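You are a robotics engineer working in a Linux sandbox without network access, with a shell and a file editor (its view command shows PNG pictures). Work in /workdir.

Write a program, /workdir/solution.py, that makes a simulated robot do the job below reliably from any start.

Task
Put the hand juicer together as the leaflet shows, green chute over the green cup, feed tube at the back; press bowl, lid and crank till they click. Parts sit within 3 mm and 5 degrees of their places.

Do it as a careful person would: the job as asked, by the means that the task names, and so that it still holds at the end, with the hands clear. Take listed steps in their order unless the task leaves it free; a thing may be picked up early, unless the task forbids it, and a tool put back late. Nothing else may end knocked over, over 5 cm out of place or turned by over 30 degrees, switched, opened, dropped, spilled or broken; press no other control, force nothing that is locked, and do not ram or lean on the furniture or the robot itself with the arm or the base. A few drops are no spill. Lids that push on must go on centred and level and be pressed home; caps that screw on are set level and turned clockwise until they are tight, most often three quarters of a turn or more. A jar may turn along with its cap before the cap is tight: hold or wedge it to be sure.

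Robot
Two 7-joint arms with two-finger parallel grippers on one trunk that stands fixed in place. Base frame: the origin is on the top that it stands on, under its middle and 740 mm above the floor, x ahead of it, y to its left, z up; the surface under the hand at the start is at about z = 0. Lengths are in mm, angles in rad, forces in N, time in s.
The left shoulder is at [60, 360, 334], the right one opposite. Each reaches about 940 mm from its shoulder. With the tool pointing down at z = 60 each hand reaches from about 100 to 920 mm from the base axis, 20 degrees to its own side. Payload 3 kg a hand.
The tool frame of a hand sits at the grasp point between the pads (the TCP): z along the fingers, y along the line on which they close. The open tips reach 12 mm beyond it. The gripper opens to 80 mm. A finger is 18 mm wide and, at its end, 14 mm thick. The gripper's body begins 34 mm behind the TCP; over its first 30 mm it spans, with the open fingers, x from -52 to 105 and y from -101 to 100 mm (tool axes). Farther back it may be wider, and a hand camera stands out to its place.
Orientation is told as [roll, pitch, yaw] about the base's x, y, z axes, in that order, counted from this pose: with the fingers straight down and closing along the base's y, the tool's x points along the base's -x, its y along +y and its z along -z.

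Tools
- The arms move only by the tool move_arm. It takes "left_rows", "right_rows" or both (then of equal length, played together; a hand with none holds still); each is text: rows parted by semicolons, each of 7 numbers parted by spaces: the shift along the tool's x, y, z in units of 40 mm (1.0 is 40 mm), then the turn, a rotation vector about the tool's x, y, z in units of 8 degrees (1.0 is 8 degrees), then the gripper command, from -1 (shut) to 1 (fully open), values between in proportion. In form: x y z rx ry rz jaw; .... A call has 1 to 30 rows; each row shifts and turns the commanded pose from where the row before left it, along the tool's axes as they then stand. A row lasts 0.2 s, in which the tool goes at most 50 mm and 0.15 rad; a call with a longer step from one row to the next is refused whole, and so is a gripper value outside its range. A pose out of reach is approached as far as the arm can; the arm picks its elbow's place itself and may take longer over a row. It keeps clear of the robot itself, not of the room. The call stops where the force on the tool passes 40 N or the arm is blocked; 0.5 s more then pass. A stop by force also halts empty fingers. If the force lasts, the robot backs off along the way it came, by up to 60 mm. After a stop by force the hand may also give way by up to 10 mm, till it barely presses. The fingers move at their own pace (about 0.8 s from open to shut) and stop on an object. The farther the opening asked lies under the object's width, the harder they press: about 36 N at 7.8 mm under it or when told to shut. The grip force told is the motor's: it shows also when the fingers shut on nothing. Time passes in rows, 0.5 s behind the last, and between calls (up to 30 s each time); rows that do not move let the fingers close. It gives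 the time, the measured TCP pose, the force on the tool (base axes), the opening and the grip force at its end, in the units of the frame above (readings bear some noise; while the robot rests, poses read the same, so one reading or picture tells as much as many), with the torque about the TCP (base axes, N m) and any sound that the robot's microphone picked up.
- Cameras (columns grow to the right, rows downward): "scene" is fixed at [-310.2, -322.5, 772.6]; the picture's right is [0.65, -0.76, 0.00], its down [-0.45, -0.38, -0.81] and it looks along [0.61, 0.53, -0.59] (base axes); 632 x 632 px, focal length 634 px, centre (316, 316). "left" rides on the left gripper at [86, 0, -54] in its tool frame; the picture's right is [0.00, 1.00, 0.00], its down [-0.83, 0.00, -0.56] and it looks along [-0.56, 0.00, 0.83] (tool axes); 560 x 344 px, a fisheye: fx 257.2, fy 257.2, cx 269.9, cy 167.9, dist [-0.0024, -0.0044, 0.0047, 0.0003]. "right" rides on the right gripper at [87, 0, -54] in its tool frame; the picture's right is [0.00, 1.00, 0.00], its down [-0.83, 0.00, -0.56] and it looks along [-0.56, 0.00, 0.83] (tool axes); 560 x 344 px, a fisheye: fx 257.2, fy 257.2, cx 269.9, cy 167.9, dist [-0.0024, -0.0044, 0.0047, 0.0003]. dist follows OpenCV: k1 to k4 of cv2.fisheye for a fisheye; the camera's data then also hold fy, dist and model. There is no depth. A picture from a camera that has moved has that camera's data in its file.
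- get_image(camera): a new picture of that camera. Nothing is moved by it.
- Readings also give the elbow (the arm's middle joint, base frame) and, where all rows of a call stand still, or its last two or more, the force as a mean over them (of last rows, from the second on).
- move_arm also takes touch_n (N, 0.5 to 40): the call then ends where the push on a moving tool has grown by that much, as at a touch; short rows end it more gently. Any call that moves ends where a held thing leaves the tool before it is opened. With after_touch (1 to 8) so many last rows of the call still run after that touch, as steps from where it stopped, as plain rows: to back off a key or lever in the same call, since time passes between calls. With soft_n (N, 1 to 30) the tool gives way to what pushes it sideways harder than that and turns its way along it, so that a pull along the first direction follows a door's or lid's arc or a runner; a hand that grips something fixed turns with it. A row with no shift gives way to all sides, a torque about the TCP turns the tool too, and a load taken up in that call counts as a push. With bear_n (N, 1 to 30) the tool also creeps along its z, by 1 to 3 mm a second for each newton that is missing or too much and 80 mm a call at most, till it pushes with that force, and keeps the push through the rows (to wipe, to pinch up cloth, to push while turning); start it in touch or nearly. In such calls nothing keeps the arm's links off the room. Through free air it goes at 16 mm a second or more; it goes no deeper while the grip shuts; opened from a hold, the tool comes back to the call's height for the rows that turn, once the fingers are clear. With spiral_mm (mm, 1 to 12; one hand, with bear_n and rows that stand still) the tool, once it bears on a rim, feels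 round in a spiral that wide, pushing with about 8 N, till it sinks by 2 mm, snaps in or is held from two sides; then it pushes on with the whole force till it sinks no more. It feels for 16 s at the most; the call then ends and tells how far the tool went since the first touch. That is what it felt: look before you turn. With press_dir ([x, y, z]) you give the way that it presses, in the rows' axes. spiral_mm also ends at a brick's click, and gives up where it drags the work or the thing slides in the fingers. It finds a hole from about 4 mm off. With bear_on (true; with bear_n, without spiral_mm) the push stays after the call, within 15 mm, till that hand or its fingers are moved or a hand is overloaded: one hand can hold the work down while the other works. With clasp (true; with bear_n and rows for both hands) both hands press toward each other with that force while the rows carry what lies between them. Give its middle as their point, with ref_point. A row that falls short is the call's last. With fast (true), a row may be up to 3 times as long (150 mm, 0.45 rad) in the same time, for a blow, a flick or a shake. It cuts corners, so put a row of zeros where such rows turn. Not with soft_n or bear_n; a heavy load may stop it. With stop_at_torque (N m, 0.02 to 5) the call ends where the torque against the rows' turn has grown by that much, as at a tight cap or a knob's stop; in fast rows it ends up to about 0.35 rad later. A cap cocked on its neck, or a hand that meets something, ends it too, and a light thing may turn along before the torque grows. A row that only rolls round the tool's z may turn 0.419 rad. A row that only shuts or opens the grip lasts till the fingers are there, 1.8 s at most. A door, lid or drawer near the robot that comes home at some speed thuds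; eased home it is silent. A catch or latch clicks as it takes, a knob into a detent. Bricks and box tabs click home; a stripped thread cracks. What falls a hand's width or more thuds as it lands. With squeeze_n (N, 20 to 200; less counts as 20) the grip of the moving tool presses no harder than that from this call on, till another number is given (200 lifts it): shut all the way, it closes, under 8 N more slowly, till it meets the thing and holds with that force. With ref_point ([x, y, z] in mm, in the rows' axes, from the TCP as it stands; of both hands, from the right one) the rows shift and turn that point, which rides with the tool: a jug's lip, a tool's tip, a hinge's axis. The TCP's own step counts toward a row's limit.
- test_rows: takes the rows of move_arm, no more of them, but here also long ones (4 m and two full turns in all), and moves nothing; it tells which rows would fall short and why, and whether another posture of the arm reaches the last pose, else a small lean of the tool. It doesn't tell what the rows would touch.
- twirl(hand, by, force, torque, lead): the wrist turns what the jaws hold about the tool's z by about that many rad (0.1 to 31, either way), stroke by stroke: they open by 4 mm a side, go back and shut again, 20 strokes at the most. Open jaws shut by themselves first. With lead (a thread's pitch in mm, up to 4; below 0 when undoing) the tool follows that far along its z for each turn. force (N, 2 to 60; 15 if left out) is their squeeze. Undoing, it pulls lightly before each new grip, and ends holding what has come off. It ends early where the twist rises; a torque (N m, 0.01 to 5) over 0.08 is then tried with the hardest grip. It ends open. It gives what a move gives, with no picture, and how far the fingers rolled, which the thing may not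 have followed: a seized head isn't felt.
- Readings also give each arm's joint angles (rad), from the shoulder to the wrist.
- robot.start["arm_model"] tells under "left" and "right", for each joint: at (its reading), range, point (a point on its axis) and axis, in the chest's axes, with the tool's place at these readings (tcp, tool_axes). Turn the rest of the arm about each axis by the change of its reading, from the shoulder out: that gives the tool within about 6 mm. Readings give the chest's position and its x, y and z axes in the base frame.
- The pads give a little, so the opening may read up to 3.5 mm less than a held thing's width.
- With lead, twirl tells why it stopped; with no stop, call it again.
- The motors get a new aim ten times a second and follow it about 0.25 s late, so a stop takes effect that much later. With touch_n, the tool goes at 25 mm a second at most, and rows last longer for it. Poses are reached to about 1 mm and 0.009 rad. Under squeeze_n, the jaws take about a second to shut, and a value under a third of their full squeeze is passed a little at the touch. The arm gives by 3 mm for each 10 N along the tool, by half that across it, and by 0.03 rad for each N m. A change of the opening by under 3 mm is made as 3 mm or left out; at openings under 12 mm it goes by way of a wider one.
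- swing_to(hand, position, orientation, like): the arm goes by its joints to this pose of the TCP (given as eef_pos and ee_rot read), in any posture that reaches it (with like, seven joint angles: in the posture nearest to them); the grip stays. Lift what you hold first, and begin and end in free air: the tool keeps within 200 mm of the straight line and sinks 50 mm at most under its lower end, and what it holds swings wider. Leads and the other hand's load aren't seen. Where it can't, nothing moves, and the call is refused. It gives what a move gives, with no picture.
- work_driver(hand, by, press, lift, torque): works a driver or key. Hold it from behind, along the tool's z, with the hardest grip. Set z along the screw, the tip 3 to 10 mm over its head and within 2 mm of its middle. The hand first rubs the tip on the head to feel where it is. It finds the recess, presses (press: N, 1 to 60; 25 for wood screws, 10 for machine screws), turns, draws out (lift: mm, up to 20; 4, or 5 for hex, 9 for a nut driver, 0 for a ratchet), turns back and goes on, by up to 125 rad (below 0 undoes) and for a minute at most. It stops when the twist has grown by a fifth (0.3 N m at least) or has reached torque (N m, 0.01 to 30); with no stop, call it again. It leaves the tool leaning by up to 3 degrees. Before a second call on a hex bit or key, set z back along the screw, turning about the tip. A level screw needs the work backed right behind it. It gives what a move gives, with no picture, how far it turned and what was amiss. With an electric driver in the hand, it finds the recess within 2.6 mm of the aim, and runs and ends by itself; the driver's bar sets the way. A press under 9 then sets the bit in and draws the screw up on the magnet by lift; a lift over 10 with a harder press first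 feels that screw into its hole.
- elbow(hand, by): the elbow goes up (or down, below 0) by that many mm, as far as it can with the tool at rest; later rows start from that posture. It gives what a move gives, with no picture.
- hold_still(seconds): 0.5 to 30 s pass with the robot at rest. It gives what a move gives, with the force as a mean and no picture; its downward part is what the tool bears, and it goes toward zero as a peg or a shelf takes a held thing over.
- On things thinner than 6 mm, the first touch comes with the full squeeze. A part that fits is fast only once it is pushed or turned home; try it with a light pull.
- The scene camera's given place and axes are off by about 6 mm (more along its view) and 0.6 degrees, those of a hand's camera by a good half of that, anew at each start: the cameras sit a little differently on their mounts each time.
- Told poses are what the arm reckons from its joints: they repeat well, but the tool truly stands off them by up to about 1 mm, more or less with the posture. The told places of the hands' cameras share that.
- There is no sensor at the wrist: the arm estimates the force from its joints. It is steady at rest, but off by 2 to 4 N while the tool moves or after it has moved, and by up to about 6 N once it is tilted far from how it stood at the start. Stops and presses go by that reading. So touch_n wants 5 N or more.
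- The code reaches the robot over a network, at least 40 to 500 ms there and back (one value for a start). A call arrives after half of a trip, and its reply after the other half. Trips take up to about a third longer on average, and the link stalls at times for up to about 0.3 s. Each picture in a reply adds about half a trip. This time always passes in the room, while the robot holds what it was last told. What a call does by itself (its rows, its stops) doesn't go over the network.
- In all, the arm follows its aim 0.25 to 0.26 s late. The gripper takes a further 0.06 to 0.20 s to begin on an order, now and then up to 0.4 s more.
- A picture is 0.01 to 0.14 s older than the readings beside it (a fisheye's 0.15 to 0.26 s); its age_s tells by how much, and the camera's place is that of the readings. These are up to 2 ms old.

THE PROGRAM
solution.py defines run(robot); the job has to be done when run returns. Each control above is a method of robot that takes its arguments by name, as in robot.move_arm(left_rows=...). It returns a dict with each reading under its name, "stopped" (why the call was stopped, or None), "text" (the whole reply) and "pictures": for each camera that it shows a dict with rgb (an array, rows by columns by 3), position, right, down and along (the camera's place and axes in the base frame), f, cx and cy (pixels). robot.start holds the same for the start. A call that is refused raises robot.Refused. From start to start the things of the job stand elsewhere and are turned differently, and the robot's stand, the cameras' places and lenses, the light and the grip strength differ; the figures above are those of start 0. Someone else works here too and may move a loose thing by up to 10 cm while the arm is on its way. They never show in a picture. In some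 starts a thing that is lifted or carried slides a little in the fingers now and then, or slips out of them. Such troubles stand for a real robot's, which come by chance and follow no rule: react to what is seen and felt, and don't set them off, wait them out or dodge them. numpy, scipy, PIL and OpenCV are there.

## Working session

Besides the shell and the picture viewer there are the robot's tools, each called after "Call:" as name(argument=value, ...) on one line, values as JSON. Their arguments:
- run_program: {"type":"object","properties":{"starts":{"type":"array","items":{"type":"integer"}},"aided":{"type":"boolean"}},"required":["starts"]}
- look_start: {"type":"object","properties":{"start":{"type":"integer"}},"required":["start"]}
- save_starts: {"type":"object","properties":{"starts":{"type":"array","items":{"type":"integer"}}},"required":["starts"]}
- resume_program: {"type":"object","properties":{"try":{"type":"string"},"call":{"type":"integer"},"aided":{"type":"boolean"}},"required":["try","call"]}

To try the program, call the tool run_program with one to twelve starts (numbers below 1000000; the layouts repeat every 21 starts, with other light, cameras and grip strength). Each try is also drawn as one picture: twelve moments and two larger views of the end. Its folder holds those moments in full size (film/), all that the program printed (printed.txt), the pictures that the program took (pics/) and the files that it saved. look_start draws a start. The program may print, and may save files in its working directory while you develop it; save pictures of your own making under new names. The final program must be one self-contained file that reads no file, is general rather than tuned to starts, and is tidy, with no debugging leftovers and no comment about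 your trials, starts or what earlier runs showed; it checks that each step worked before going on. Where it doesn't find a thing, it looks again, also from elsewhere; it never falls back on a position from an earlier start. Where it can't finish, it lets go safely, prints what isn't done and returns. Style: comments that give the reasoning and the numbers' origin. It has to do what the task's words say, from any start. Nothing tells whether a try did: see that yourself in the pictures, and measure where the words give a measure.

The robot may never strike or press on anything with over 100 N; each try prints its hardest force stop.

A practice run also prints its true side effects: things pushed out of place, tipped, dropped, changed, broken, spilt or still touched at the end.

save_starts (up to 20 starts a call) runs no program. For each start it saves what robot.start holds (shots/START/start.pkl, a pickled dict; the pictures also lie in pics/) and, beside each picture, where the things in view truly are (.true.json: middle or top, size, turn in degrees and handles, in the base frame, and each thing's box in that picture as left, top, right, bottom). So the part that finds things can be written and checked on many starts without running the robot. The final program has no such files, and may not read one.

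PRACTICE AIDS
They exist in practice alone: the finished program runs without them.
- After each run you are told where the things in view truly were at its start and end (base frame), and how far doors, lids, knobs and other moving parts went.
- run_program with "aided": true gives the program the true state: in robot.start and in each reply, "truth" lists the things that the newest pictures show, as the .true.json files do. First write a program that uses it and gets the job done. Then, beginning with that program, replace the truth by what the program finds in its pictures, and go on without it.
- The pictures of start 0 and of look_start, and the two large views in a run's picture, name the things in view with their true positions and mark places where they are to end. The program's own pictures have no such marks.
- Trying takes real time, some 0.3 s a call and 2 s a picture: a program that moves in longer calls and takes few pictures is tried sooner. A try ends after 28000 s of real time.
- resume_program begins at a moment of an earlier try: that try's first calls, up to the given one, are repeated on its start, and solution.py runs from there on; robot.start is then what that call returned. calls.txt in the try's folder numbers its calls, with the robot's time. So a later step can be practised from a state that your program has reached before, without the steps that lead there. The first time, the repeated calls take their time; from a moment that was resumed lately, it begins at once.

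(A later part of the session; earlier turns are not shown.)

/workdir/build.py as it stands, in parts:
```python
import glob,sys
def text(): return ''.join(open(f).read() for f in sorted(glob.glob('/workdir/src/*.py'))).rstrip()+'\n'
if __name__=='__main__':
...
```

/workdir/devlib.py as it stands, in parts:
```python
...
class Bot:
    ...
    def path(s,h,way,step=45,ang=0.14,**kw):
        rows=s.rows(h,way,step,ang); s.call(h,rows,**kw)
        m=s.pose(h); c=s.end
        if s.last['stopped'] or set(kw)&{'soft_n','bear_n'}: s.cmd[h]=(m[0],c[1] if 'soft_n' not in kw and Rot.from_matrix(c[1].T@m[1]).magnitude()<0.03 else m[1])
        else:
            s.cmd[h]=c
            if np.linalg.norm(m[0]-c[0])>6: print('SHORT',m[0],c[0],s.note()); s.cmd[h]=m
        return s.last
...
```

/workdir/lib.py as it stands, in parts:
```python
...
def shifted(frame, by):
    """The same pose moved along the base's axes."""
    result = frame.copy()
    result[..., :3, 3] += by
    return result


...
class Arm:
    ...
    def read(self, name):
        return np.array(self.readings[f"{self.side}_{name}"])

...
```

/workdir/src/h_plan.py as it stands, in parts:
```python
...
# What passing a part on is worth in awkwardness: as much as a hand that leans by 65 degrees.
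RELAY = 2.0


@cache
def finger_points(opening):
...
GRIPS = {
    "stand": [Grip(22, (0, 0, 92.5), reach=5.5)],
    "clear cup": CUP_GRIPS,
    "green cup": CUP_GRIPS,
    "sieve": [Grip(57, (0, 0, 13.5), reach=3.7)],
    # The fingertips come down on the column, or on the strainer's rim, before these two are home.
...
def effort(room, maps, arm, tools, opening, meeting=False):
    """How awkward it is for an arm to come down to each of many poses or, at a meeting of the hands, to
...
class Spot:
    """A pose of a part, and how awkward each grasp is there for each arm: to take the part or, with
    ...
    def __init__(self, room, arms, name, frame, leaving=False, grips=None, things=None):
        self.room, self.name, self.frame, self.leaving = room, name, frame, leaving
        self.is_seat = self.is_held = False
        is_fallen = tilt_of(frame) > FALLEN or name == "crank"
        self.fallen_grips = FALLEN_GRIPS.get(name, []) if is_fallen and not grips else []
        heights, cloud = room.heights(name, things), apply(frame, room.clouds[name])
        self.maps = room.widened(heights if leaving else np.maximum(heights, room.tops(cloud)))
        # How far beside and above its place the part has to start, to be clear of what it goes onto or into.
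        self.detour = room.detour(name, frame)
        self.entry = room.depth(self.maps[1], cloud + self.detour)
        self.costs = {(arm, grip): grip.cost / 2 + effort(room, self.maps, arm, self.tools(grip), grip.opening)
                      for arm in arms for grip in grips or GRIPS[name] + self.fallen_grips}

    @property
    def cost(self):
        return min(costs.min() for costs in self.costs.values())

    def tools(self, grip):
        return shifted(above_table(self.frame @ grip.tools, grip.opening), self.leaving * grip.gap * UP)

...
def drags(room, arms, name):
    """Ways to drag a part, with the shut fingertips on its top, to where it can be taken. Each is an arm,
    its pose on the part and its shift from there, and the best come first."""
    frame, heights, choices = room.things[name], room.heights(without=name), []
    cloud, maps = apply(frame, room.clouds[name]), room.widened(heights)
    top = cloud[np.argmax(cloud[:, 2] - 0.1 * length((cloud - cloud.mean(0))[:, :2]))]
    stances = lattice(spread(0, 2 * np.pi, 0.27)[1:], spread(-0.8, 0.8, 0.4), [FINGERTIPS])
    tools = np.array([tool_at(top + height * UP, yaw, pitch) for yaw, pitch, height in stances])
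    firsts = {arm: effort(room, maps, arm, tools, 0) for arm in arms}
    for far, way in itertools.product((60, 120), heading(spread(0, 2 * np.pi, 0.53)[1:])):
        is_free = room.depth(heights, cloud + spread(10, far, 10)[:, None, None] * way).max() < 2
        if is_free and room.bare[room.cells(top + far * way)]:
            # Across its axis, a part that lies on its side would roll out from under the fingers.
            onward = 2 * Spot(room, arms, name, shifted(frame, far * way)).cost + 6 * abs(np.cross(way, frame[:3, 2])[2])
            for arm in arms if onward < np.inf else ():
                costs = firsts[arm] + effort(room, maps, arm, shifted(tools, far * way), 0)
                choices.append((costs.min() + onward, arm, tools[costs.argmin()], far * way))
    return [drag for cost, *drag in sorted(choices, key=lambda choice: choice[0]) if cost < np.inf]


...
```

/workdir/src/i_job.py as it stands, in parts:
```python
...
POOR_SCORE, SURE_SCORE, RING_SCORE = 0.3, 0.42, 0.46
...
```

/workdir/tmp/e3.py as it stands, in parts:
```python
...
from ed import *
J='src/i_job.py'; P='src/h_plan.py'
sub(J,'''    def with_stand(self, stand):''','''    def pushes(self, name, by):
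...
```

```bash
cd /workdir && sed -n 1,430p src/i_job.py
```

```text
# ---------------------------------------------------------------------------------------------
# The job

# Where each arm waits, and from where it looks over the bench: bearing, radius, height and pitch.
# The right arm has a wall at its side, so it waits straight ahead.
PARKING = {"left": (1.9, 450, 460), "right": (-0.1, 400, 460)}
LOOKOUTS = {"left": [(0.85, 400, 320, 0.7), (0.15, 450, 320, 0.5), (-0.45, 450, 320, 0.6), (-1.0, 400, 320, 0.7)],
            "right": [(0.3, 380, 320, 0.95), (0.3, 460, 320, 0.5), (0.7, 620, 320, 0.45), (1.15, 620, 320, 0.6),
                      (0.95, 400, 320, 0.7)]}
BENCH = lattice(spread(-20, 660, 4), spread(-330, 770, 4), [0])
# Things that can't be mistaken come first, since the place of each one is barred to the rest.
SEARCH_ORDER = ["stand", "lid", "bowl", "cage", "strainer", "auger", "green cup", "pusher", "ring", "washer",
                "crank", "clear cup", "sieve"]
# True sightings have a merit of 0.2 and more from the lookouts, and of 0.3 and more from half as far.
LEAST_MERIT, SURE_MERIT = 0.15, 0.27
# From close by a shape that is truly there scores 0.5 and more, but a clear or dark one in poor light as
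# little as 0.35. Clutter gives up to 0.35, and another kit's ring of much the same size up to 0.43.
POOR_SCORE, SURE_SCORE, RING_SCORE = 0.3, 0.42, 0.46
# Someone else may move a thing by up to 100 mm, and one that falls may roll twice as far.
MOVED, ROLLED = 130.0, 260.0
# A carry that costs more than this is cramped or strained enough to be worth a regrasp.
AWKWARD = 6.0
# The force reading is off by up to 4 N on the move.
TOUCH = 6.0
# Where a part that doesn't go in is tried next. The tightest fit, the crank's, catches from 1.5 mm off.
FEELING = np.vstack([np.zeros((2, 3)), 2.2 * heading(np.arange(6) * np.pi / 3),
                     3.8 * heading((np.arange(6) + 0.5) * np.pi / 3)])
# These drop into place by themselves once they are threaded past a shoulder, 14 mm above the ring's seat
# and 24 mm above the washer's. So they may be let go this far above it.
THREADED = {"ring": 12.5, "washer": 18.0}
# The heights at which the feet of the cups and the sieve pass under the bowl's outlets.
DUCKING = {"clear cup": 16.0, "green cup": 16.0, "sieve": 68.0}
# A thing may end 50 mm and 30 degrees out of place. The stand is shifted by this much at the most, since
# it also creeps by up to 5 mm and 4 degrees as the parts go on.
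STRAY_MM, STRAY_RAD = 40.0, 0.35
# So many moves, failed or not, are spent on one part before the job is given up.
PATIENCE = 16


class Setback(Exception):
    """A step went wrong, and has to be planned anew."""


def two(looks):
    return [next(looks), next(looks)]


class Job:
    def __init__(self, robot):
        readings = dict(robot.start)
        self.arms = [Arm(robot, side, readings) for side in HANDS]
        self.room = Room([arm.kinematics.shoulder * (1, 1, 0) for arm in self.arms])
        self.things = self.room.things
        # The poses, in the stand's frame, of the parts that are on it.
        self.seated = {}
        # Things that aren't where they were last seen, and things that were after all.
        self.lost, self.trusted = set(), set()
        # A part's name, a place at which a close look didn't bear it out, and how much credit is left to that.
        self.refuted = []
        # Parts that may lie in any way: the crank, and what has fallen or been knocked.
        self.tumbled = {"crank"}
        # Whether the way has been cleared, and whether the cups are due for a check.
        self.cleared = self.shaken = False
        # By how much the stand has been shifted, in its own frame.
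        self.strayed = np.eye(4)
        # The arm at work, the hold in which it has a part, and that part's pose in the hand.
        self.busy = self.hold = self.held = None
        self.headroom = 12.0

    # -- Getting about ----------------------------------------------------------------------------

    def load(self, arm):
        """The name of the part that an arm holds, if any."""
        return self.hold.name if self.hold and self.hold.arm is arm else None

    def route(self, arm, goal):
        """Poses that lead up and round to above a goal."""
        carried, load = finger_points(arm.opening), self.load(arm)
        if load:
            carried = np.vstack([carried, apply(self.held, self.room.clouds[load][::4])])
        # Things may have been moved, so the hand stays above all loose parts, and widely above the juicer.
        tops = np.maximum(self.room.widened(self.room.heights(without=load))[-1], TALLEST_PART) + self.headroom
        if "stand" in self.things:
            around = length(self.room.places - self.things["stand"][:3, 3]) < MOVED
            tops[around] = np.maximum(tops[around], tops[self.room.cells(self.things["stand"][:3, 3])])

        def rise(start, end):
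            angles = arm.kinematics.between(start, end)
            points = [apply(arm.kinematics.chain(angles)[0], carried), arm.kinematics.hull(angles)]
            return self.room.depth(tops, np.hstack(points)).max()

        ends = [shifted(end, rise(end, end) * UP) for end in (arm.aim, goal)]
        way, hand = arm.kinematics.stages(*ends, 24), np.vstack([carried, BODY])
        # The robot doesn't know what the hand holds, and would brush the other arm's foot with it.
        if self.room.gaps(apply(arm.kinematics.stages(*ends, 2), hand)).min() < 25:
            way, pushes = arm.kinematics.stages(*ends, 7), lattice(spread(0, 300, 15), [0], [0])
            for stage in way[1:-1]:
                stage[:3, 3] += pushes[np.argmax(self.room.gaps(apply(stage, hand) + pushes[:, None]).min(1) > 30)]
        # The swing's bulge would carry the hand toward the leaflets and the wall.
        way[:, 0, 3] = np.minimum(way[:, 0, 3], max(*way[[0, -1], 0, 3], 440))
        rises = np.pad([rise(start, end) for start, end in zip(way, way[1:])], 1)
        return shifted(way, np.maximum(rises[:-1], rises[1:])[:, None] * UP)

    def approach(self, arm, goal):
        """Goes up and round to above a goal. Returns whether it got there."""
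        for index, stage in enumerate(self.route(arm, goal)):
            (arm.swing if index else arm.move)(stage)
            if arm.readings["stopped"] or length((arm.tool - stage)[:3, 3]) > 20:
                return False
        return True

    def travel(self, arm, goal):
        """Goes to a goal or, with a part in the hand, to above it."""
        if (name := self.load(arm)) and (detour := self.room.detour(name, frame := arm.aim @ self.held)).any():
            lifted = shifted(arm.aim, max(DUCKING[name] - frame[2, 3], 0) * UP)
            arm.move(lifted, shifted(lifted, detour), step=8)
        if self.approach(arm, goal) and (self.load(arm) or arm.move(goal)):
            return
        trouble = arm.readings["stopped"] or ""
        if "left the tool" in trouble:
            raise Setback(f"the {self.load(arm)} has slipped out")
        # Whatever stopped the arm isn't on the map, so later ways lead higher.
        self.headroom += 30 * bool(trouble)
        arm.snags.append(goal)
        raise Setback(f"the {arm.side} arm didn't get to {np.round(goal[:3, 3])}")

    def park(self, arm):
        if length((arm.tool - (station := arm.station(*PARKING[arm.side])))[:3, 3]) > 20:
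            self.travel(arm, station)

    def use(self, arm):
        """Parks the other arm, so that this one has the bench to itself."""
        self.park(self.arms[1 - self.arms.index(arm)])
        self.busy = arm

    # -- Finding the parts ------------------------------------------------------------------------

    def survey(self):
        """Pairs of views of the whole bench."""
        views = []
        for arm in self.arms:
            self.use(arm)
            arm.opening = FULLY_OPEN
            own = []
            for lookout in LOOKOUTS[arm.side]:
                # The pair is 56 mm apart, which gives depths to about 6 mm.
                self.travel(arm, arm.station(*lookout) @ pose((0, -28, 0)))
                own.append(arm.look())
                arm.move(arm.aim @ pose((0, 56, 0)))
                own.append(arm.look())
            arm.mount.calibrate(own)
            views += own
        return views

    def looks(self, name, points):
        """Views of some points on or round a thing, each from another side. The first are those in which
        the other things hide the least."""
        middle = points.mean(0)
        # Nearer than this, the hand would be among the things, or the points wouldn't fit in the picture.
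        nearest = 190 + 1.1 * length(points - middle).max()
        stations = lattice(nearest * np.array([1, 1.3, 1.6]), spread(0, 2 * np.pi, 0.53)[1:], (-0.3, 0, 0.4, 0.8))
        tools = np.array([tool_at(middle, yaw, pitch) @ pose(-CAMERA - far * GAZE) for far, yaw, pitch in stations])
        lines = np.reshape(np.broadcast_arrays(points, apply(tools, [CAMERA])), (2, -1, 3))
        hidden = np.zeros(lines.shape[1], bool)
        for shape, frame in self.others(name):
            hidden |= shape.hides(*apply(inverse(frame), lines))
        maps, sights = self.room.widened(self.room.heights()), tools[:, :3, :3] @ GAZE
        costs = np.array([effort(self.room, maps, arm, tools, FULLY_OPEN) for arm in self.arms])
        costs += 8 * hidden.reshape(len(tools), -1).mean(1) + stations[:, 0] / 80
        for _ in range(20):
            ways = [length(rotvec(inverse(arm.aim) @ tools)) / 3 + (arm is not self.busy) for arm in self.arms]
            side, index = np.unravel_index((costs + ways).argmin(), costs.shape)
            if costs[side, index] == np.inf:
                break
            self.use(arm := self.arms[side])
            arm.opening = FULLY_OPEN
            costs[side] += kinship(tools, tools[index])
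            costs[side, index] = np.inf
            if arm.reaches(self.route(arm, tools[index])) and self.approach(arm, tools[index]):
                costs[:, sights @ sights[index] > np.cos(0.35)] = np.inf
                yield arm.look()
        while True:
            yield self.busy.look()

    def looks_at(self, name):
        return self.looks(name, apply(self.things[name], SHAPES[name].sparse[0]))

    def look_round(self, name, place):
        """Two views of the table round a place."""
        return two(self.looks(name, place * (1, 1, 0) + lattice(spread(-100, 100, 50), spread(-100, 100, 50), [20])))

    def step_aside(self, arm, tool, maps, by):
        """Takes the hand to one side of a pose, for a look from there. Returns whether it got there."""
        sides = tool @ np.array([pose((0, side, 0)) for side in (-by, by)])
        costs = effort(self.room, maps, arm, sides, arm.opening)
        return costs.min() < np.inf and self.approach(arm, sides[costs.argmin()])

    def middle(self, name):
        return apply(self.things[name], SHAPES[name].middle)

    def near(self, name, radius):
        return BENCH[length(BENCH[:, :2] - self.middle(name)[:2]) < radius]

    def others(self, *names):
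        return [(SHAPES[other], frame) for other, frame in self.things.items() if other not in {*names, *self.lost}]

    def unclaimed(self, name, views):
        """The views in which to look for a part. One that may lie in any way fits the other parts' edges too well."""
        return [view.without(self.others(name)) for view in views] if name in self.tumbled else views

    def find(self, name, views, places, least=LEAST_MERIT):
        """Looks for a thing at the places, and notes where it is. Returns whether it was found."""
        if name == "stand" and name in self.things:
            return self.locate_juicer(views, places)
        shape, tumbled, cells = SHAPES[name], name in self.tumbled, self.room.cells(places)
        taken = self.room.footprint(self.things.keys() - {name, *self.lost}, 6)[cells]
        groups = [places[~taken]]
        if tumbled and name in self.things:
            # It may have come to lie against something or on top of it. Such places teem with false
            # matches, which mustn't crowd out those on the open table.
            tops, flat = self.room.heights(without=name)[cells], self.room.fixed[cells] <= BOARD
            taken |= tops > 0
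            on_top = (places + tops[:, None] * UP)[(tops > 0) & flat]
            groups = [places[~taken], np.vstack([places[taken & flat], on_top]), places[~flat & (tops < TALLEST_PART)]]
        views = self.unclaimed(name, views)
        some = views[::2] if len(views) > 8 else views
        frames = [frame for group, count in zip(groups, (6, 4, 2))
                  for frame in candidates(some, name, group, tumbled, self.room.homeliness, count)]
        if name in self.things:
            frames += [self.things[name], refined(some, name, self.things[name][None], tumbled)]
        fits = [sighting(nearest, name, frame, others=self.others(name), tumbled=tumbled)
                for frame in frames if (nearest := showing(views, shape, frame, 6))]
        for fit in fits if name in self.things else ():
            # The leaflet's drawings fit well, but the part would stick in the leaflet. This only counts
            # against a pose, since a part that was missed at first is on the map itself.
            fit.merit *= max(1 - 2 * self.room.buried(name, fit.frame), 0.45)
            fit.merit *= np.prod([trust for other, place, trust in self.refuted
                                  if other == name and length(place - fit.frame[:3, 3]) < 25])
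        fits = [fit for fit in fits if fit.merit > least]
        if fits:
            self.things[name] = max(fits, key=lambda fit: fit.merit * self.room.homeliness(fit.frame[:3, 3])).frame
        return bool(fits)

    def locate_juicer(self, views, places, hiding=()):
        """Fits the stand with all that is on it: where it was, since it slides a little whenever a part is
        guided onto it, and failing that at the places. Returns whether it was found."""
        juicer = joined([(SHAPES[name], frame) for name, frame in self.with_stand(np.eye(4)).items()])
        yaw = yaw_of(self.things["stand"])

        def fit_near(frame, doubt):
            # The stand looks much the same turned half round, but it won't have been turned so far.
            level = yawed(yaw + wrap(2 * (yaw_of(frame) - yaw)) / 2, frame[:3, 3] * (1, 1, 0))
            # Its height and tilt are left a little free, to take up the camera's errors.
            return Fit(views, juicer, level, [doubt, doubt, 0.7, 0.003, 0.003, doubt / 130], others=hiding)

        def is_sure(fit):
            # A chance match is less likely just where the stand was.
            unmoved = length((fit.frame - self.things["stand"])[:3, 3]) < 4
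            return fit.score > SURE_SCORE - 0.06 * unmoved and fit.shown > 0.12

        fit = fit_near(self.things["stand"], 2)
        if fit.score < SURE_SCORE + 0.08:
            fits = [fit, *(fit_near(frame, 6) for frame in [self.things["stand"], *candidates(views, "stand", places)])]
            fit = max(fits, key=lambda fit: (is_sure(fit), fit.score * min(fit.shown / 0.4, 1)))
        # A glimpse shows that it is still there, but is a poorer measure than the earlier pictures.
        if fit.score > SURE_SCORE and fit.shown > 0.3:
            self.things.update(self.with_stand(fit.frame))
        return is_sure(fit)

    def check_stand(self, views):
        if not self.locate_juicer(views, self.near("stand", MOVED)):
            self.lost.add("stand")
            raise Setback("the stand isn't where it was")

    def begin(self):
        for arm in self.arms:
            # The hands start close to the back wall, where they have no room to turn.
            x, _, z = arm.aim[:3, 3]
            arm.move(shifted(arm.aim, (min(500 - x, 0), 0, 380 - z)))
        views = self.survey()
        for name in SEARCH_ORDER:
            self.find(name, views, BENCH) or self.comb(name)
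            if name == "stand":
                self.room.learn_ground(views)
        self.room.learn_heights(views)

    def comb(self, name):
        """Looks for a thing all over the bench, from other places than the lookouts."""
        self.refuted.clear()
        for point in lattice((400, 200), (100, 350, -150, 600), [0]):
            if self.find(name, self.look_round(name, point), BENCH[length(BENCH - point) < 300]):
                return
        raise Setback(f"the {name} can't be found")

    def has_dropped_in(self, name):
        """Whether a part that was lost above its seat has landed in it."""
        if name not in self.undone()[:1] or length((self.middle(name) - self.seat(name)[:3, 3])[:2]) > 50:
            return False
        return self.sits(name, two(self.looks(name, apply(self.seat(name), SHAPES[name].sparse[0]))))

    def hunt(self, name):
        """Finds a thing again: from close by if that does, else from farther off."""
        last = self.middle(name)
        views = self.look_round(name, last)
        if not self.find(name, views, self.near(name, ROLLED if name in self.tumbled else 1.3 * MOVED), SURE_MERIT):
            if name != "stand":
                self.tumbled.add(name)
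            self.find(name, views + self.survey(), BENCH) or self.comb(name)
        (self.trusted.add if length(self.middle(name) - last) < 6 else self.trusted.discard)(name)

    def recover(self):
        for name in sorted(self.lost, key=SEARCH_ORDER.index):
            if not self.has_dropped_in(name):
                self.hunt(name)
            self.lost.remove(name)

    def confirm(self, name, views, doubt):
        """Makes sure that a thing lies where it is thought to, and refines that pose."""
        expected, tumbled, scores = self.middle(name), name in self.tumbled, []
        # What a wider search has led back to is the best there is, however poorly it shows.
        least = POOR_SCORE if name in self.trusted else RING_SCORE if name == "ring" else SURE_SCORE
        for doubt in (doubt, 2):
            fit = sighting(self.unclaimed(name, views), name, self.things[name], doubt, self.others(name),
                           tumbled, self.room.is_alone(name))
            scores.append(min(fit.score, fit.last_score + 0.04, fit.merit / 0.43))
            if scores[-1] > least:
                self.things[name] = fit.frame
                return
            # It may have been moved between two pictures.
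            views = views[-1:]
            if not self.find(name, views, self.near(name, MOVED)):
                break
            # From here it may show too poorly to tell, so it gets a look from straight above first.
            if length(self.middle(name) - expected) > 25:
                self.trusted.discard(name)
                raise Setback(f"the {name} has moved")
        self.refuted.append((name, self.things[name][:3, 3], min(max(scores) / 0.5, 1) ** 2))
        self.lost.add(name)
        raise Setback(f"the {name} isn't where it was")

    def mind_neighbours(self, name, view):
        """Makes sure that the things round about are still there: else one may be in the hand's way."""
        for other in SEARCH_ORDER[1:]:
            if other in {name, *self.seated, *self.trusted} or length(self.middle(other) - view.tool[:3, 3]) > 280:
                continue
            if view.shows(apply(self.things[other], SHAPES[other].points[::8]), self.others(other)).mean() > 0.9:
                if sighting([view], other, self.things[other], 3, self.others(other)).merit < LEAST_MERIT:
                    self.lost.add(other)
                    raise Setback(f"the {other} isn't where it was")

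    # -- Planning ---------------------------------------------------------------------------------

    def seat(self, name, things=None):
        """Where a part comes to rest on the juicer. things stands in for the room's, here and below."""
        return (things or self.things)["stand"] @ pose(SEATS[name] + PROUD.get(name, 0) * UP)

    def by_then(self, name, things=None):
        """Where the things will be when a part's turn has come."""
        earlier = {other: self.seat(other, things) for other in itertools.takewhile(name.__ne__, SEATS)}
        return (things or self.things) | earlier

    def spot(self, name, frame, **options):
        return Spot(self.room, self.arms, name, frame, **options)

    def seat_spot(self, name, things=None):
        seat, things = self.seat(name, things), self.by_then(name, things)
        spot = self.spot(name, seat, leaving=True, grips=GRIPS[name], things=things)
        spot.is_seat = True
        return spot

    def within_reach(self, hold, slack):
        """Asks the robot whether an arm can get to a hold, and to the places slack mm round it."""
        self.use(hold.arm)
        round_about = [shifted(hold.tool, slack * heading(bearing)) for bearing in spread(0, 2 * np.pi, 1.6)[1:]]
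        return hold.arm.reaches([*self.route(hold.arm, shifted(hold.tool, HIGH_LOOK * UP)), hold.tool, *round_about])

    def plan(self, start, goal):
        """The best carry that the robot agrees it can reach, or None."""
        doubted = set()
        for _ in range(60):
            carry = Carry(start, goal, self.busy)
            if carry.cost == np.inf:
                break
            for hold in (carry.last, carry.first):
                # A close look will shift the hold by a few mm, so one that is only just within reach is put off.
                key = hold.spot, hold.arm, hold.grip, hold.pick
                if not (hold.spot.is_held or key in doubted or self.within_reach(hold, 6)):
                    doubted.add(key)
                    hold.put_off(1.5 if self.within_reach(hold, 0) else np.inf)
                    break
            else:
                return carry
        return None

    def set_aside(self, name, limit=np.inf):
        """Moves a part into the open, to where it can be taken in a way that suits its seat, if both
        carries together cost less than limit. Returns whether it did."""
        start, seat = self.spot(name, self.things[name]), self.seat_spot(name)
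        choices = []
        for place in self.room.open_places(name, 4) if start.cost + seat.cost < limit else ():
            for frame in restings(name, place):
                onward = Carry(self.spot(name, frame, things=self.by_then(name)), seat).cost
                if onward < limit:
                    stop = self.spot(name, frame, leaving=True)
                    choices.append((Carry(start, stop).cost + onward, stop))
            if any(cost < AWKWARD + 1 for cost, _ in choices):
                break
        for cost, stop in sorted(choices, key=lambda choice: choice[0])[:4]:
            if cost < limit and (carry := self.plan(start, stop)):
                self.carry_out(carry)
                self.confirm(name, [carry.last.arm.look()], 4)
                return True
        return False

    def with_stand(self, stand):
        """The poses of the juicer's pieces, with the stand at a given pose."""
        return {"stand": stand} | {name: stand @ frame for name, frame in self.seated.items()}

    def hardship(self, names, stand):
        """How hard the juicer alone, with its stand at a given pose, makes it to get at parts and at their
        seats. A seat counts double, as a part can be taken in more ways than it can be put."""
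        juicer = self.with_stand(stand)
        return sum(min(self.spot(name, self.things[name], things=juicer).cost + 2 * self.seat_spot(name, juicer).cost,
                       4 * AWKWARD) for name in names)

    def make_room(self, name):
        """Shifts the stand, if that helps a part along and its spindle is still free to lift it by.
        Returns whether it did."""
        if "bowl" in self.seated:
            return False
```

```bash
cd /workdir && sed -n 430,850p src/i_job.py
```

```text
            return False
        stand = self.things["stand"]
        home, rest = stand @ inverse(self.strayed), self.things.keys() - self.with_stand(stand).keys()
        tops = self.room.widened(self.room.heights(things={other: self.things[other] for other in rest}))[1]
        goals = [yawed(yaw_of(home) + turn, home[:3, 3] * (1, 1, 0) + STRAY_MM * heading(bearing))
                 for turn in np.linspace(-STRAY_RAD, STRAY_RAD, 5) for bearing in spread(0, 2 * np.pi, 0.8)[1:]]
        goals = [goal for goal in goals if self.room.depth(tops, apply(goal, self.room.clouds["stand"])) < 1]
        # What helps this part mustn't block the others.
        goals = sorted(goals, key=lambda goal: self.hardship([name], goal))[:6]
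        goal = min([stand, *goals], key=lambda goal: self.hardship(self.undone(), goal) + 2 * (goal is not stand))
        stop = self.spot("stand", goal, leaving=True, things=self.things | self.with_stand(goal))
        if goal is stand or not (carry := self.plan(self.spot("stand", stand), stop)):
            return False
        self.take(carry.first)
        arm = carry.first.arm
        arm.move(shifted(arm.aim, 12 * UP), step=3)
        self.in_hand()
        arm.move(shifted(tool := goal @ inverse(self.held), 12 * UP), step=3)
        arm.move(shifted(tool, -3 * UP), step=2, touch_n=TOUCH)
        self.let_go()
        self.strayed = inverse(home) @ goal
        self.things.update(self.with_stand(self.things["stand"]))
        self.cleared = False
        self.check_stand([arm.look()])
        return True

    def drag(self, name):
        """Draws a part out of a place where no grasp is possible."""
        for arm, tool, shift in drags(self.room, self.arms, name)[:6]:
            self.use(arm)
            arm.opening = 0
            if arm.reaches([*self.route(arm, tool), tool, shifted(tool, shift)]):
                self.travel(arm, shifted(tool, 20 * UP))
                arm.move(shifted(tool, -6 * UP), step=2, touch_n=TOUCH)
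                # The arm's give turns 2 mm past the touch into a steady push of about 7 N.
                pressing = shifted(arm.aim, -2 * UP)
                arm.move(pressing, shifted(pressing, shift), step=6)
                arm.snags.append(tool)
                self.things[name] = shifted(self.things[name], shift)
                return

    # -- Taking and putting -----------------------------------------------------------------------

    def grasp(self, hold, frame):
        """Shuts the jaws on a part that has the given pose. Returns whether they have it."""
        arm = hold.arm
        arm.grip(0, squeeze_n=hold.grip.squeeze)
        if not hold.grip.holds(arm.width):
            arm.grip(hold.grip.opening)
            return False
        # The jaws have pulled the part into their middle.
        held = inverse(arm.tool) @ frame
        self.hold, self.held = hold, shifted(held, (0, -apply(held, (hold.local @ hold.pivot)[:3, 3])[1], 0))
        return True

    def take(self, hold):
        """Goes down to a part, with two looks on the way, and grips it."""
        arm, name, grip = hold.arm, hold.name, hold.grip

        def tool(height=0.0):
            return shifted(above_table(self.things[name] @ hold.local, grip.opening), height * UP)

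        arm.opening = grip.opening
        views = []
        # A fallen part may lie on something, and only a look from another side tells how high it is.
        if tilt_of(self.things[name]) > 0.1 and self.step_aside(arm, tool(HIGH_LOOK), hold.spot.maps, 70):
            views.append(arm.look())
        self.travel(arm, tool(HIGH_LOOK))
        for height, lower, doubt in ((HIGH_LOOK, LOW_LOOK, 3), (LOW_LOOK, 0, 1.5)):
            views.append(arm.look())
            self.confirm(name, views, doubt)
            if height == HIGH_LOOK:
                self.mind_neighbours(name, views[-1])
            if length(apply(tool(), BODY) - apply(hold.tool, BODY)).max() > 5:
                spot = Spot(self.room, [arm], name, self.things[name], grips=[grip])
                if spot.costs[arm, grip][hold.pick] > hold.cost + 1:
                    # Else the hand might go to and fro between two sides that each make the other look better.
                    arm.snags.append(hold.tool)
                    raise Setback(f"the {name} lies otherwise than it seemed")
            arm.move(tool(height), tool(lower), touch_n=TOUCH)
            miss = (arm.tool - tool(lower))[:3, 3]
            if length(miss[:2]) > 4 or miss[2] > 2.2:
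                arm.snags.append(tool())
                raise Setback(f"the hand didn't get down to the {name}")
        if name == "crank" and grip not in GRIPS[name]:
            # Its height is in doubt by a few mm, and it would spring out of too shallow a grip. So the
            # fingertips go on till they touch what it lies on, or are 10 mm past its middle.
            arm.move(above_table(tool(grip.reach - 10), grip.opening), step=2, touch_n=TOUCH)
        if not self.grasp(hold, self.things[name]):
            arm.snags.append(tool())
            raise Setback(f"the grip on the {name} failed")
        return views[-1]

    def unpeg(self, before):
        """Draws the crank off its peg on the draining board. It hangs askew there, and so it may jam and
        take the board along. before is a view from LOW_LOOK above the grasp."""
        arm, crank = self.hold.arm, self.things["crank"]
        for share in (1, 0.5, 1.5):
            tool = crank @ about(12 * UP, [(0, share * np.arcsin(crank[2, 0]), 0)])[0] @ inverse(self.held)
            arm.move(tool, shifted(tool, LOW_LOOK * UP), step=4)
            # A board that has come along fills much more of the picture than before.
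            if arm.look().share_of("blue") < 1.3 * before.share_of("blue") + 0.005:
                return
            arm.move(tool, step=4, touch_n=TOUCH)
        self.let_go()
        raise Setback("the crank sticks to its peg")

    def in_hand(self):
        """Looks how the part sits in the hand, and returns that view. The pads fix it but for sliding along them."""
        hold, shape = self.hold, SHAPES[self.hold.name]
        view = hold.arm.look()
        if not hold.grip.holds(hold.arm.width):
            raise Setback(f"the {hold.name} has slipped out")
        # The jaws drag a part round a little as they shut, but a round part's turn can't be told.
        turns = (0.01, 0.05) if hold.name == "crank" else (0.03, 0.05) if hold.name in CORES else (0.004, 0.004)
        # A disc, or a wall pinched by the pads' corners, may also tip toward one of the pads.
        tip = 0.15 if hold.name in THREADED else 0.06 if hold.grip.width < 4 else 0.002
        best = Fit([view], shape, self.held, [0.7, 0.3, 0.6, 0.002, 0.01, turns[0]], hold.pivot, carried=True)

        def merit(fit):
            """Edges in the background fit a thin part by chance, the more often the farther it is moved."""
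            move = inverse(hold.pivot) @ fit.frame @ inverse(self.held) @ hold.pivot
            return fit.score - 0.2 * length(rotvec(move)) - 0.006 * length(move[:3, 3])

        # It may have slid, and if that doesn't explain the picture, have swivelled between the pads.
        # A freer fit scores a little more by chance, so it has to win by a margin.
        margin = 0.06
        for swivel in (0, 0.25, -0.25, 0.5, -0.5):
            if not swivel or best.score < 0.6:
                frame = moved_by(self.held, hold.pivot, [0, 0, 0, 0, swivel, 0])
                fit = Fit([view], shape, frame, [4, 0.3, 4, tip, 0.12, turns[1]], hold.pivot, carried=True)
                if merit(fit) > merit(best) + margin:
                    best, margin = fit, 0.02
        self.held = best.frame
        self.hold = hold.swivelled(inverse(self.held))
        view.load = [(shape, view.tool @ self.held)]
        return view

    def hand_over(self, carry):
        """Passes the held part to the other hand."""
        giver, taker, name = carry.first.arm, carry.passed.arm, carry.first.name
        self.travel(giver, carry.offer)
        giver.move(carry.offer)
        self.in_hand()
        frame = giver.aim @ self.held
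        tool, taker.opening = frame @ carry.passed.local, carry.passed.grip.opening
        taken = (self.approach(taker, drawn_back(tool, STANDOFF))
                 and taker.move(drawn_back(tool, STANDOFF), drawn_back(tool, 50), step=15)
                 and taker.move(tool, touch_n=TOUCH) and self.grasp(carry.passed, frame))
        empty, opening = (giver, carry.first.grip.opening) if taken else (taker, taker.opening)
        empty.grip(opening)
        if length((empty.tool - tool)[:3, 3]) < STANDOFF:
            empty.move(drawn_back(empty.aim, STANDOFF), step=15)
        self.use(self.hold.arm)
        if not taken:
            taker.snags += [tool, carry.last.tool]
            raise Setback(f"the {name} didn't pass to the other hand")

    def let_go(self):
        hold, self.hold = self.hold, None
        self.things[hold.name] = hold.arm.tool @ self.held
        hold.arm.grip(hold.grip.opening)
        hold.arm.move(shifted(hold.arm.aim, 70 * UP))

    def sight_goal(self, spot):
        """Looks at the held part and at where it is to go."""
        arm, view = self.hold.arm, self.in_hand()
        if not spot.is_seat or self.locate_juicer([view], self.near("stand", MOVED)):
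            return
        # The part may hide the juicer, or the juicer have been moved out of the picture.
        above = shifted(arm.aim, 70 * UP)
        if not self.step_aside(arm, above, spot.maps, 130):
            arm.move(shifted(above, 60 * UP))
        view = self.in_hand()
        arm.move(shifted(above, (arm.aim - above)[2, 3] * UP))
        if not self.locate_juicer([view], self.near("stand", MOVED)):
            arm.snags.append(shifted(above, -70 * UP))
            self.lost.add("stand")
            raise Setback("the stand isn't where it was")

    def put(self, last):
        """Lowers the held part till it is in the given hold, and lets go once it is down."""
        arm, name, gap, spot = last.arm, last.name, last.grip.gap, last.spot
        spin = 0 if name in CORES else yaw_of(last.local @ self.held)

        def tool(height, aside=0.0):
            goal = (self.seat(name) if spot.is_seat else spot.frame) @ yawed(spin)
            return above_table(shifted(goal @ inverse(self.held), height * UP + aside), arm.width)

        def left_to_go():
            return (arm.tool - tool(0))[2, 3]

        self.travel(arm, tool(spot.entry + 12, spot.detour))
        self.sight_goal(spot)
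        if spot.is_seat and (length((self.seat(name) - spot.frame)[:3, 3]) > 10 or self.hold.pick[0] != last.pick[0]):
            if not (onward := self.plan(self.hold.taken(), self.seat_spot(name))):
                raise Setback(f"the stand has moved, or the {name} in the hand")
            return self.put(onward.last)
        lowest, enough = (gap, THREADED[name]) if spot.is_seat and name in THREADED else (gap - 3.5, gap + 1)
        # Squashed by the jaws, the ring's bore needs a push to pass the shoulder.
        push = 14 if spot.is_seat and name == "ring" else TOUCH
        for tried, aside in enumerate(FEELING if spot.is_seat and not spot.detour.any() else FEELING[:1]):
            # The camera's errors cancel best where the part is close to its seat.
            if tried or left_to_go() > spot.entry + 35:
                straight_up = shifted(arm.aim, (spot.entry + 12 - left_to_go()) * UP)
                arm.move(straight_up if tried else tool(spot.entry + 12, spot.detour))
                self.sight_goal(spot)
            arm.move(tool(spot.entry + 8, aside + spot.detour))
            if spot.detour.any():
                arm.move(tool(spot.entry + 4, spot.detour), tool(spot.entry + 4), touch_n=TOUCH)
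            # A stop takes 0.25 s, so the stretch where the part may meet a rim is gone at 10 mm a second.
            if arm.move(tool(max(spot.entry - 8, lowest), aside), step=2, touch_n=push) and spot.entry - 8 > lowest:
                arm.move(tool(lowest, aside), step=STEP_MM if push == TOUCH else 2, touch_n=push)
            # A part that stops a few mm short time after time, or on the bare table, just hangs askew.
            if left_to_go() < max(enough, min(enough + 2 * tried, 8) if spot.is_seat else 8):
                return self.let_go()
        arm.snags.append(tool(0))
        raise Setback(f"the {name} doesn't go down into its place")

    def put_down(self):
        """Frees the hand after a failed carry: the part goes back, or else to an open place."""
        arm, name = self.hold.arm, self.hold.name
        places = self.room.open_places(name, 3)
        frames = [self.things[name], *(frame for place in places for frame in restings(name, place))]
        for frame in frames:
            arm.grip(0)
            if not self.hold.grip.holds(arm.width):
                break
            spot = self.spot(name, frame, leaving=True)
            if (spot.entry < 12 or frame is frames[0]) and (back := self.plan(self.hold.taken(), spot)):
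                with contextlib.suppress(Setback):
                    return self.put(back.last)
        else:
            # It is let down just as it hangs, but not onto the other things.
            for goal in (shifted(arm.aim, place + 20 * UP - arm.aim[:3, 3]) for place in places):
                if arm.reaches([*self.route(arm, goal), goal]) and self.approach(arm, goal):
                    break
            arm.move(shifted(arm.aim, -arm.aim[2, 3] * UP), touch_n=TOUCH)
        self.let_go()
        self.lost.add(name)
        self.tumbled.add(name)
        self.shaken = True

    def carry_out(self, carry):
        name, frame = carry.first.name, carry.first.spot.frame
        view = self.take(carry.first)
        if name == "crank" and tilt_of(frame) < FALLEN and 6 < frame[2, 3] < 30:
            self.unpeg(view)
        if carry.passed:
            self.hand_over(carry)
        self.put(carry.last)

    def sits(self, name, views, leeway=1.9):
        """Whether pictures show a part in its place on the juicer. Of the 3 mm by which it may be off, some
        are kept for the pictures' errors."""
        shape = SHAPES[name]
        if not self.locate_juicer(views, self.near("stand", MOVED), [(shape, self.things[name])]):
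            return False
        seat, turn = self.seat(name), 0.05 if name in CORES else 1e-4
        # A guided part can hardly be off to the side, but it may be stuck too high.
        doubts = [3, 3, 0.7, 0.005, 0.005, turn] if name in UNGUIDED else [0.8, 0.8, 4, 0.02, 0.02, turn]
        fit = Fit(views, shape, seat, doubts, others=self.others(name))
        if fit.score < SURE_SCORE:
            return False
        self.things[name] = fit.frame
        miss = inverse(seat) @ fit.frame
        # Glare makes the small washer look up to 4 mm nearer; if it or the ring is stuck, it is far higher.
        highest = 6 if name in THREADED else 3
        if length(miss[:2, 3]) > leeway or abs(miss[2, 3]) > highest or length(rotvec(miss)) > 0.06:
            return False
        aside = miss[:3, 3] * (1, 1, 0) * (name in UNGUIDED)
        self.seated[name] = yawed(yaw_of(miss), SEATS[name] + aside + PROUD.get(name, 0) * UP)
        return True

    def press(self, name):
        """Pushes a part down with the fingertips till it clicks."""
        push = PRESSES[name]
        spot = self.spot(name, self.things[name], grips=[push])
        if not (carry := self.plan(spot, spot)):
            raise Setback(f"there is no way to press the {name}")
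        arm = carry.first.arm
        arm.opening = push.opening
        self.travel(arm, shifted(carry.first.tool, 25 * UP))
        self.check_stand([arm.look()])
        if length((self.things[name] - spot.frame)[:3, 3]) > 10:
            raise Setback("the stand has moved")
        tool = self.things[name] @ carry.first.local
        # These clips take about 20 N and lock where they are as they snap, so a brisk push seats them deepest.
        # The late stop adds some 15 N to it. At 3 mm for each 10 N, the arm's give is part of the way.
        for force, step in ((22, 5), (33, 1.5)):
            arm.move(shifted(tool, 6 * UP))
            arm.move(shifted(tool, -24 * UP), touch_n=force, step=step)
            arm.move(shifted(tool, 6 * UP))
            if any(arm.clicked for arm in self.arms):
                self.seated[name][2, 3] = SEATS[name][2]
                return
        raise Setback(f"the {name} doesn't click")

    # -- The leaflet's steps ----------------------------------------------------------------------

    def clear_the_way(self):
        """Sees to it that no part will be hard to take or to put once the juicer has grown."""
        for name in self.undone():
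            if self.hardship([name], self.things["stand"]) > AWKWARD + 1:
                self.make_room(name)
        for name in reversed(self.undone()):
            direct = Carry(self.spot(name, self.things[name], things=self.by_then(name)), self.seat_spot(name)).cost
            if direct > AWKWARD:
                self.set_aside(name, direct - 1)
        self.cleared = True

    def bring(self, name):
        """Gets a part to its seat, or at least one move nearer to it."""
        if name == "clear cup" and self.things["sieve"][2, 3] > 40:
            # The sieve is still in the cup, and hides it from the camera and the fingers.
            self.things[name] = self.things["sieve"] @ pose(np.subtract(SEATS[name], SEATS["sieve"]))
            if self.set_aside("sieve"):
                return
        is_near = length(self.middle(name) - apply(self.seat(name), SHAPES[name].middle)) < 8
        if is_near and self.sits(name, two(self.looks_at(name))):
            return
        start, seat = self.spot(name, self.things[name]), self.seat_spot(name)
        if carry := self.plan(start, seat):
            for arm in self.arms:
                arm.clicked = False
            self.carry_out(carry)
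            if self.sits(name, [carry.last.arm.look()]):
                return
            # It gets a second look, and may turn out to be cocked.
            self.tumbled.add(name)
            self.shaken = name == "sieve"
            raise Setback(f"the {name} doesn't seem to sit in its place")
        # The seat is out of reach, or the part needs another grasp, or something is in the hand's way.
        if not (seat.cost > AWKWARD and self.make_room(name) or self.set_aside(name)
                or any(map(self.set_aside, self.hindrances(name))) or self.make_room(name)):
            self.lost.add(name)
            if name in self.trusted and seat.cost < np.inf:
                self.drag(name)
            else:
                # The map may be wrong, or what was found may not be the part at all.
                self.room.doubt_round(name)
                self.refuted.append((name, self.things[name][:3, 3], 0.7))
            raise Setback(f"there is no way to take the {name}")

    def hindrances(self, name):
        """The fewest loose parts without which a hand could get at both a part and its seat."""
        ends = np.array([self.middle(name), self.seat(name)[:3, 3]])
        loose = sorted(SEATS.keys() - {name, *self.seated}, key=lambda other: length(self.middle(other) - ends).min())
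        for group in itertools.chain(*(itertools.combinations(loose[:4], count) for count in (1, 2, 4))):
            rest = {other: frame for other, frame in self.things.items() if other not in group}
            spots = self.spot(name, self.things[name], things=rest), self.seat_spot(name, rest)
            if Carry(*spots).cost < np.inf or self.spot(name, self.things[name]).cost == np.inf > spots[0].cost:
                return group
        return ()

    def inspect(self):
        """Makes sure that the cups and the sieve, which nothing holds, haven't been knocked out of place.
        A sieve that sits vouches for the cup under it."""
        for name in self.seated.keys() & {"green cup", "sieve" if "sieve" in self.seated else "clear cup"}:
            looks = self.looks_at(name)
            self.check_stand(views := two(looks))
            del self.seated[name]
            # One poor pair of pictures is no reason to take the juicer apart again.
            if not (self.sits(name, views, 2.5) or self.sits(name, two(looks), 2.5)):
                print(f"The {name} has been knocked out of place.")
                self.lost.add(name)
                self.tumbled.discard(name)
                if name == "sieve":
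                    del self.seated["clear cup"]
        self.shaken = False

    def undone(self):
        """The parts that aren't home yet, in the leaflet's order."""
        return [name for name, seat in SEATS.items() if name not in self.seated or self.seated[name][2, 3] > seat[2]]

    def advance(self, name):
        """Does the next thing that a part needs."""
        (self.press if name in self.seated else self.bring)(name)
        # The cups are checked before the bowl's outlets cover them, and at the very end.
        self.shaken |= self.undone()[:1] in ([], ["bowl"]) and name not in self.undone()

    def work(self):
        moves = collections.Counter()
        while self.undone() or self.shaken:
            name = (self.undone() or ["juicer"])[0]
            moves[name] += 1
            if moves[name] > PATIENCE:
                raise Setback(f"the {name} has been tried too often")
            try:
                if self.hold:
                    self.put_down()
                self.recover()
                if not self.cleared:
                    self.clear_the_way()
                elif self.shaken:
                    self.inspect()
                elif name in self.undone():
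                    self.advance(name)
            except Setback as setback:
                print(f"Trying again, as {setback}.")

    def finish(self):
        """Frees the hands and takes them clear of everything."""
        with contextlib.suppress(Setback):
            if self.hold:
                self.put_down()
        for arm in self.arms:
            with contextlib.suppress(Setback):
                self.park(arm)


def run(robot):
    job = Job(robot)
    try:
        job.begin()
        job.work()
    except (Setback, robot.Refused) as setback:
        print(f"Stopped, as {setback}. Not done: {', '.join(job.undone()) or 'the last check'}.")
    job.finish()
```

```bash
cd /workdir && cat ed.py && cat > tmp/e15.py <<'EOF'
import sys; sys.path.insert(0,'/workdir')
def sub(f,a,b):
    p='/workdir/src/'+f; t=open(p).read(); assert t.count(a)==1,(f,a,t.count(a)); open(p,'w').write(t.replace(a,b))
sub('h_plan.py','''        self.costs = {(arm, grip): grip.cost / 2 + effort(room, self.maps, arm, self.tools(grip), grip.opening)
                      for arm in arms for grip in grips or GRIPS[name] + self.fallen_grips}
''','''        self.costs = {(arm, grip): grip.cost / 2 + effort(room, self.maps, arm, self.tools(grip), grip.opening)
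                      for arm in arms for grip in grips or GRIPS[name] + self.fallen_grips}
        for (_, grip), costs in self.costs.items():
            if name in LONG and self.fallen_grips and grip in GRIPS[name]:
                costs += RELAY
''')
sub('h_plan.py','''RELAY = 2.0
''','''RELAY = 2.0
# These are held some 30 mm above their middles. Lifted so from their sides, their weight swivels them in the pads.
LONG = ("strainer", "auger")
''')
sub('h_plan.py','''            onward = 2 * Spot(room, arms, name, shifted(frame, far * way)).cost + 6 * abs(np.cross(way, frame[:3, 2])[2])
''','''            rolling = abs(np.cross(way, frame[:3, 2])[2])
            onward = 2 * Spot(room, arms, name, shifted(frame, far * way)).cost + 6 * rolling
''')
sub('i_job.py','''        for swivel in (0, 0.25, -0.25, 0.5, -0.5):
            if not swivel or best.score < 0.6:
''','''        for swivel in (0, 0.25, -0.25, 0.5, -0.5, 0.8, -0.8):
            if not swivel or best.score < (0.6 if abs(swivel) < 0.8 else POOR_SCORE + 0.05):
''')
EOF
python3 tmp/e15.py && python3 build.py && awk 'length>120{print FILENAME": "FNR": "length}' lib.py; cp tmp/wrapper.py solution.py; python3 -m pyflakes lib.py 2>/dev/null | head
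```

```text
def sub(f,a,b):
    f='/workdir/'+f; t=open(f).read(); assert t.count(a)==1,(f,a,t.count(a)); open(f,'w').write(t.replace(a,b))
def cut(f,a,b,new=''):
    f='/workdir/'+f; t=open(f).read(); assert t.count(a)==1,(f,a,t.count(a)); i=t.index(a); j=t.index(b,i) if b else len(t); open(f,'w').write(t[:i]+new+t[j:])
```

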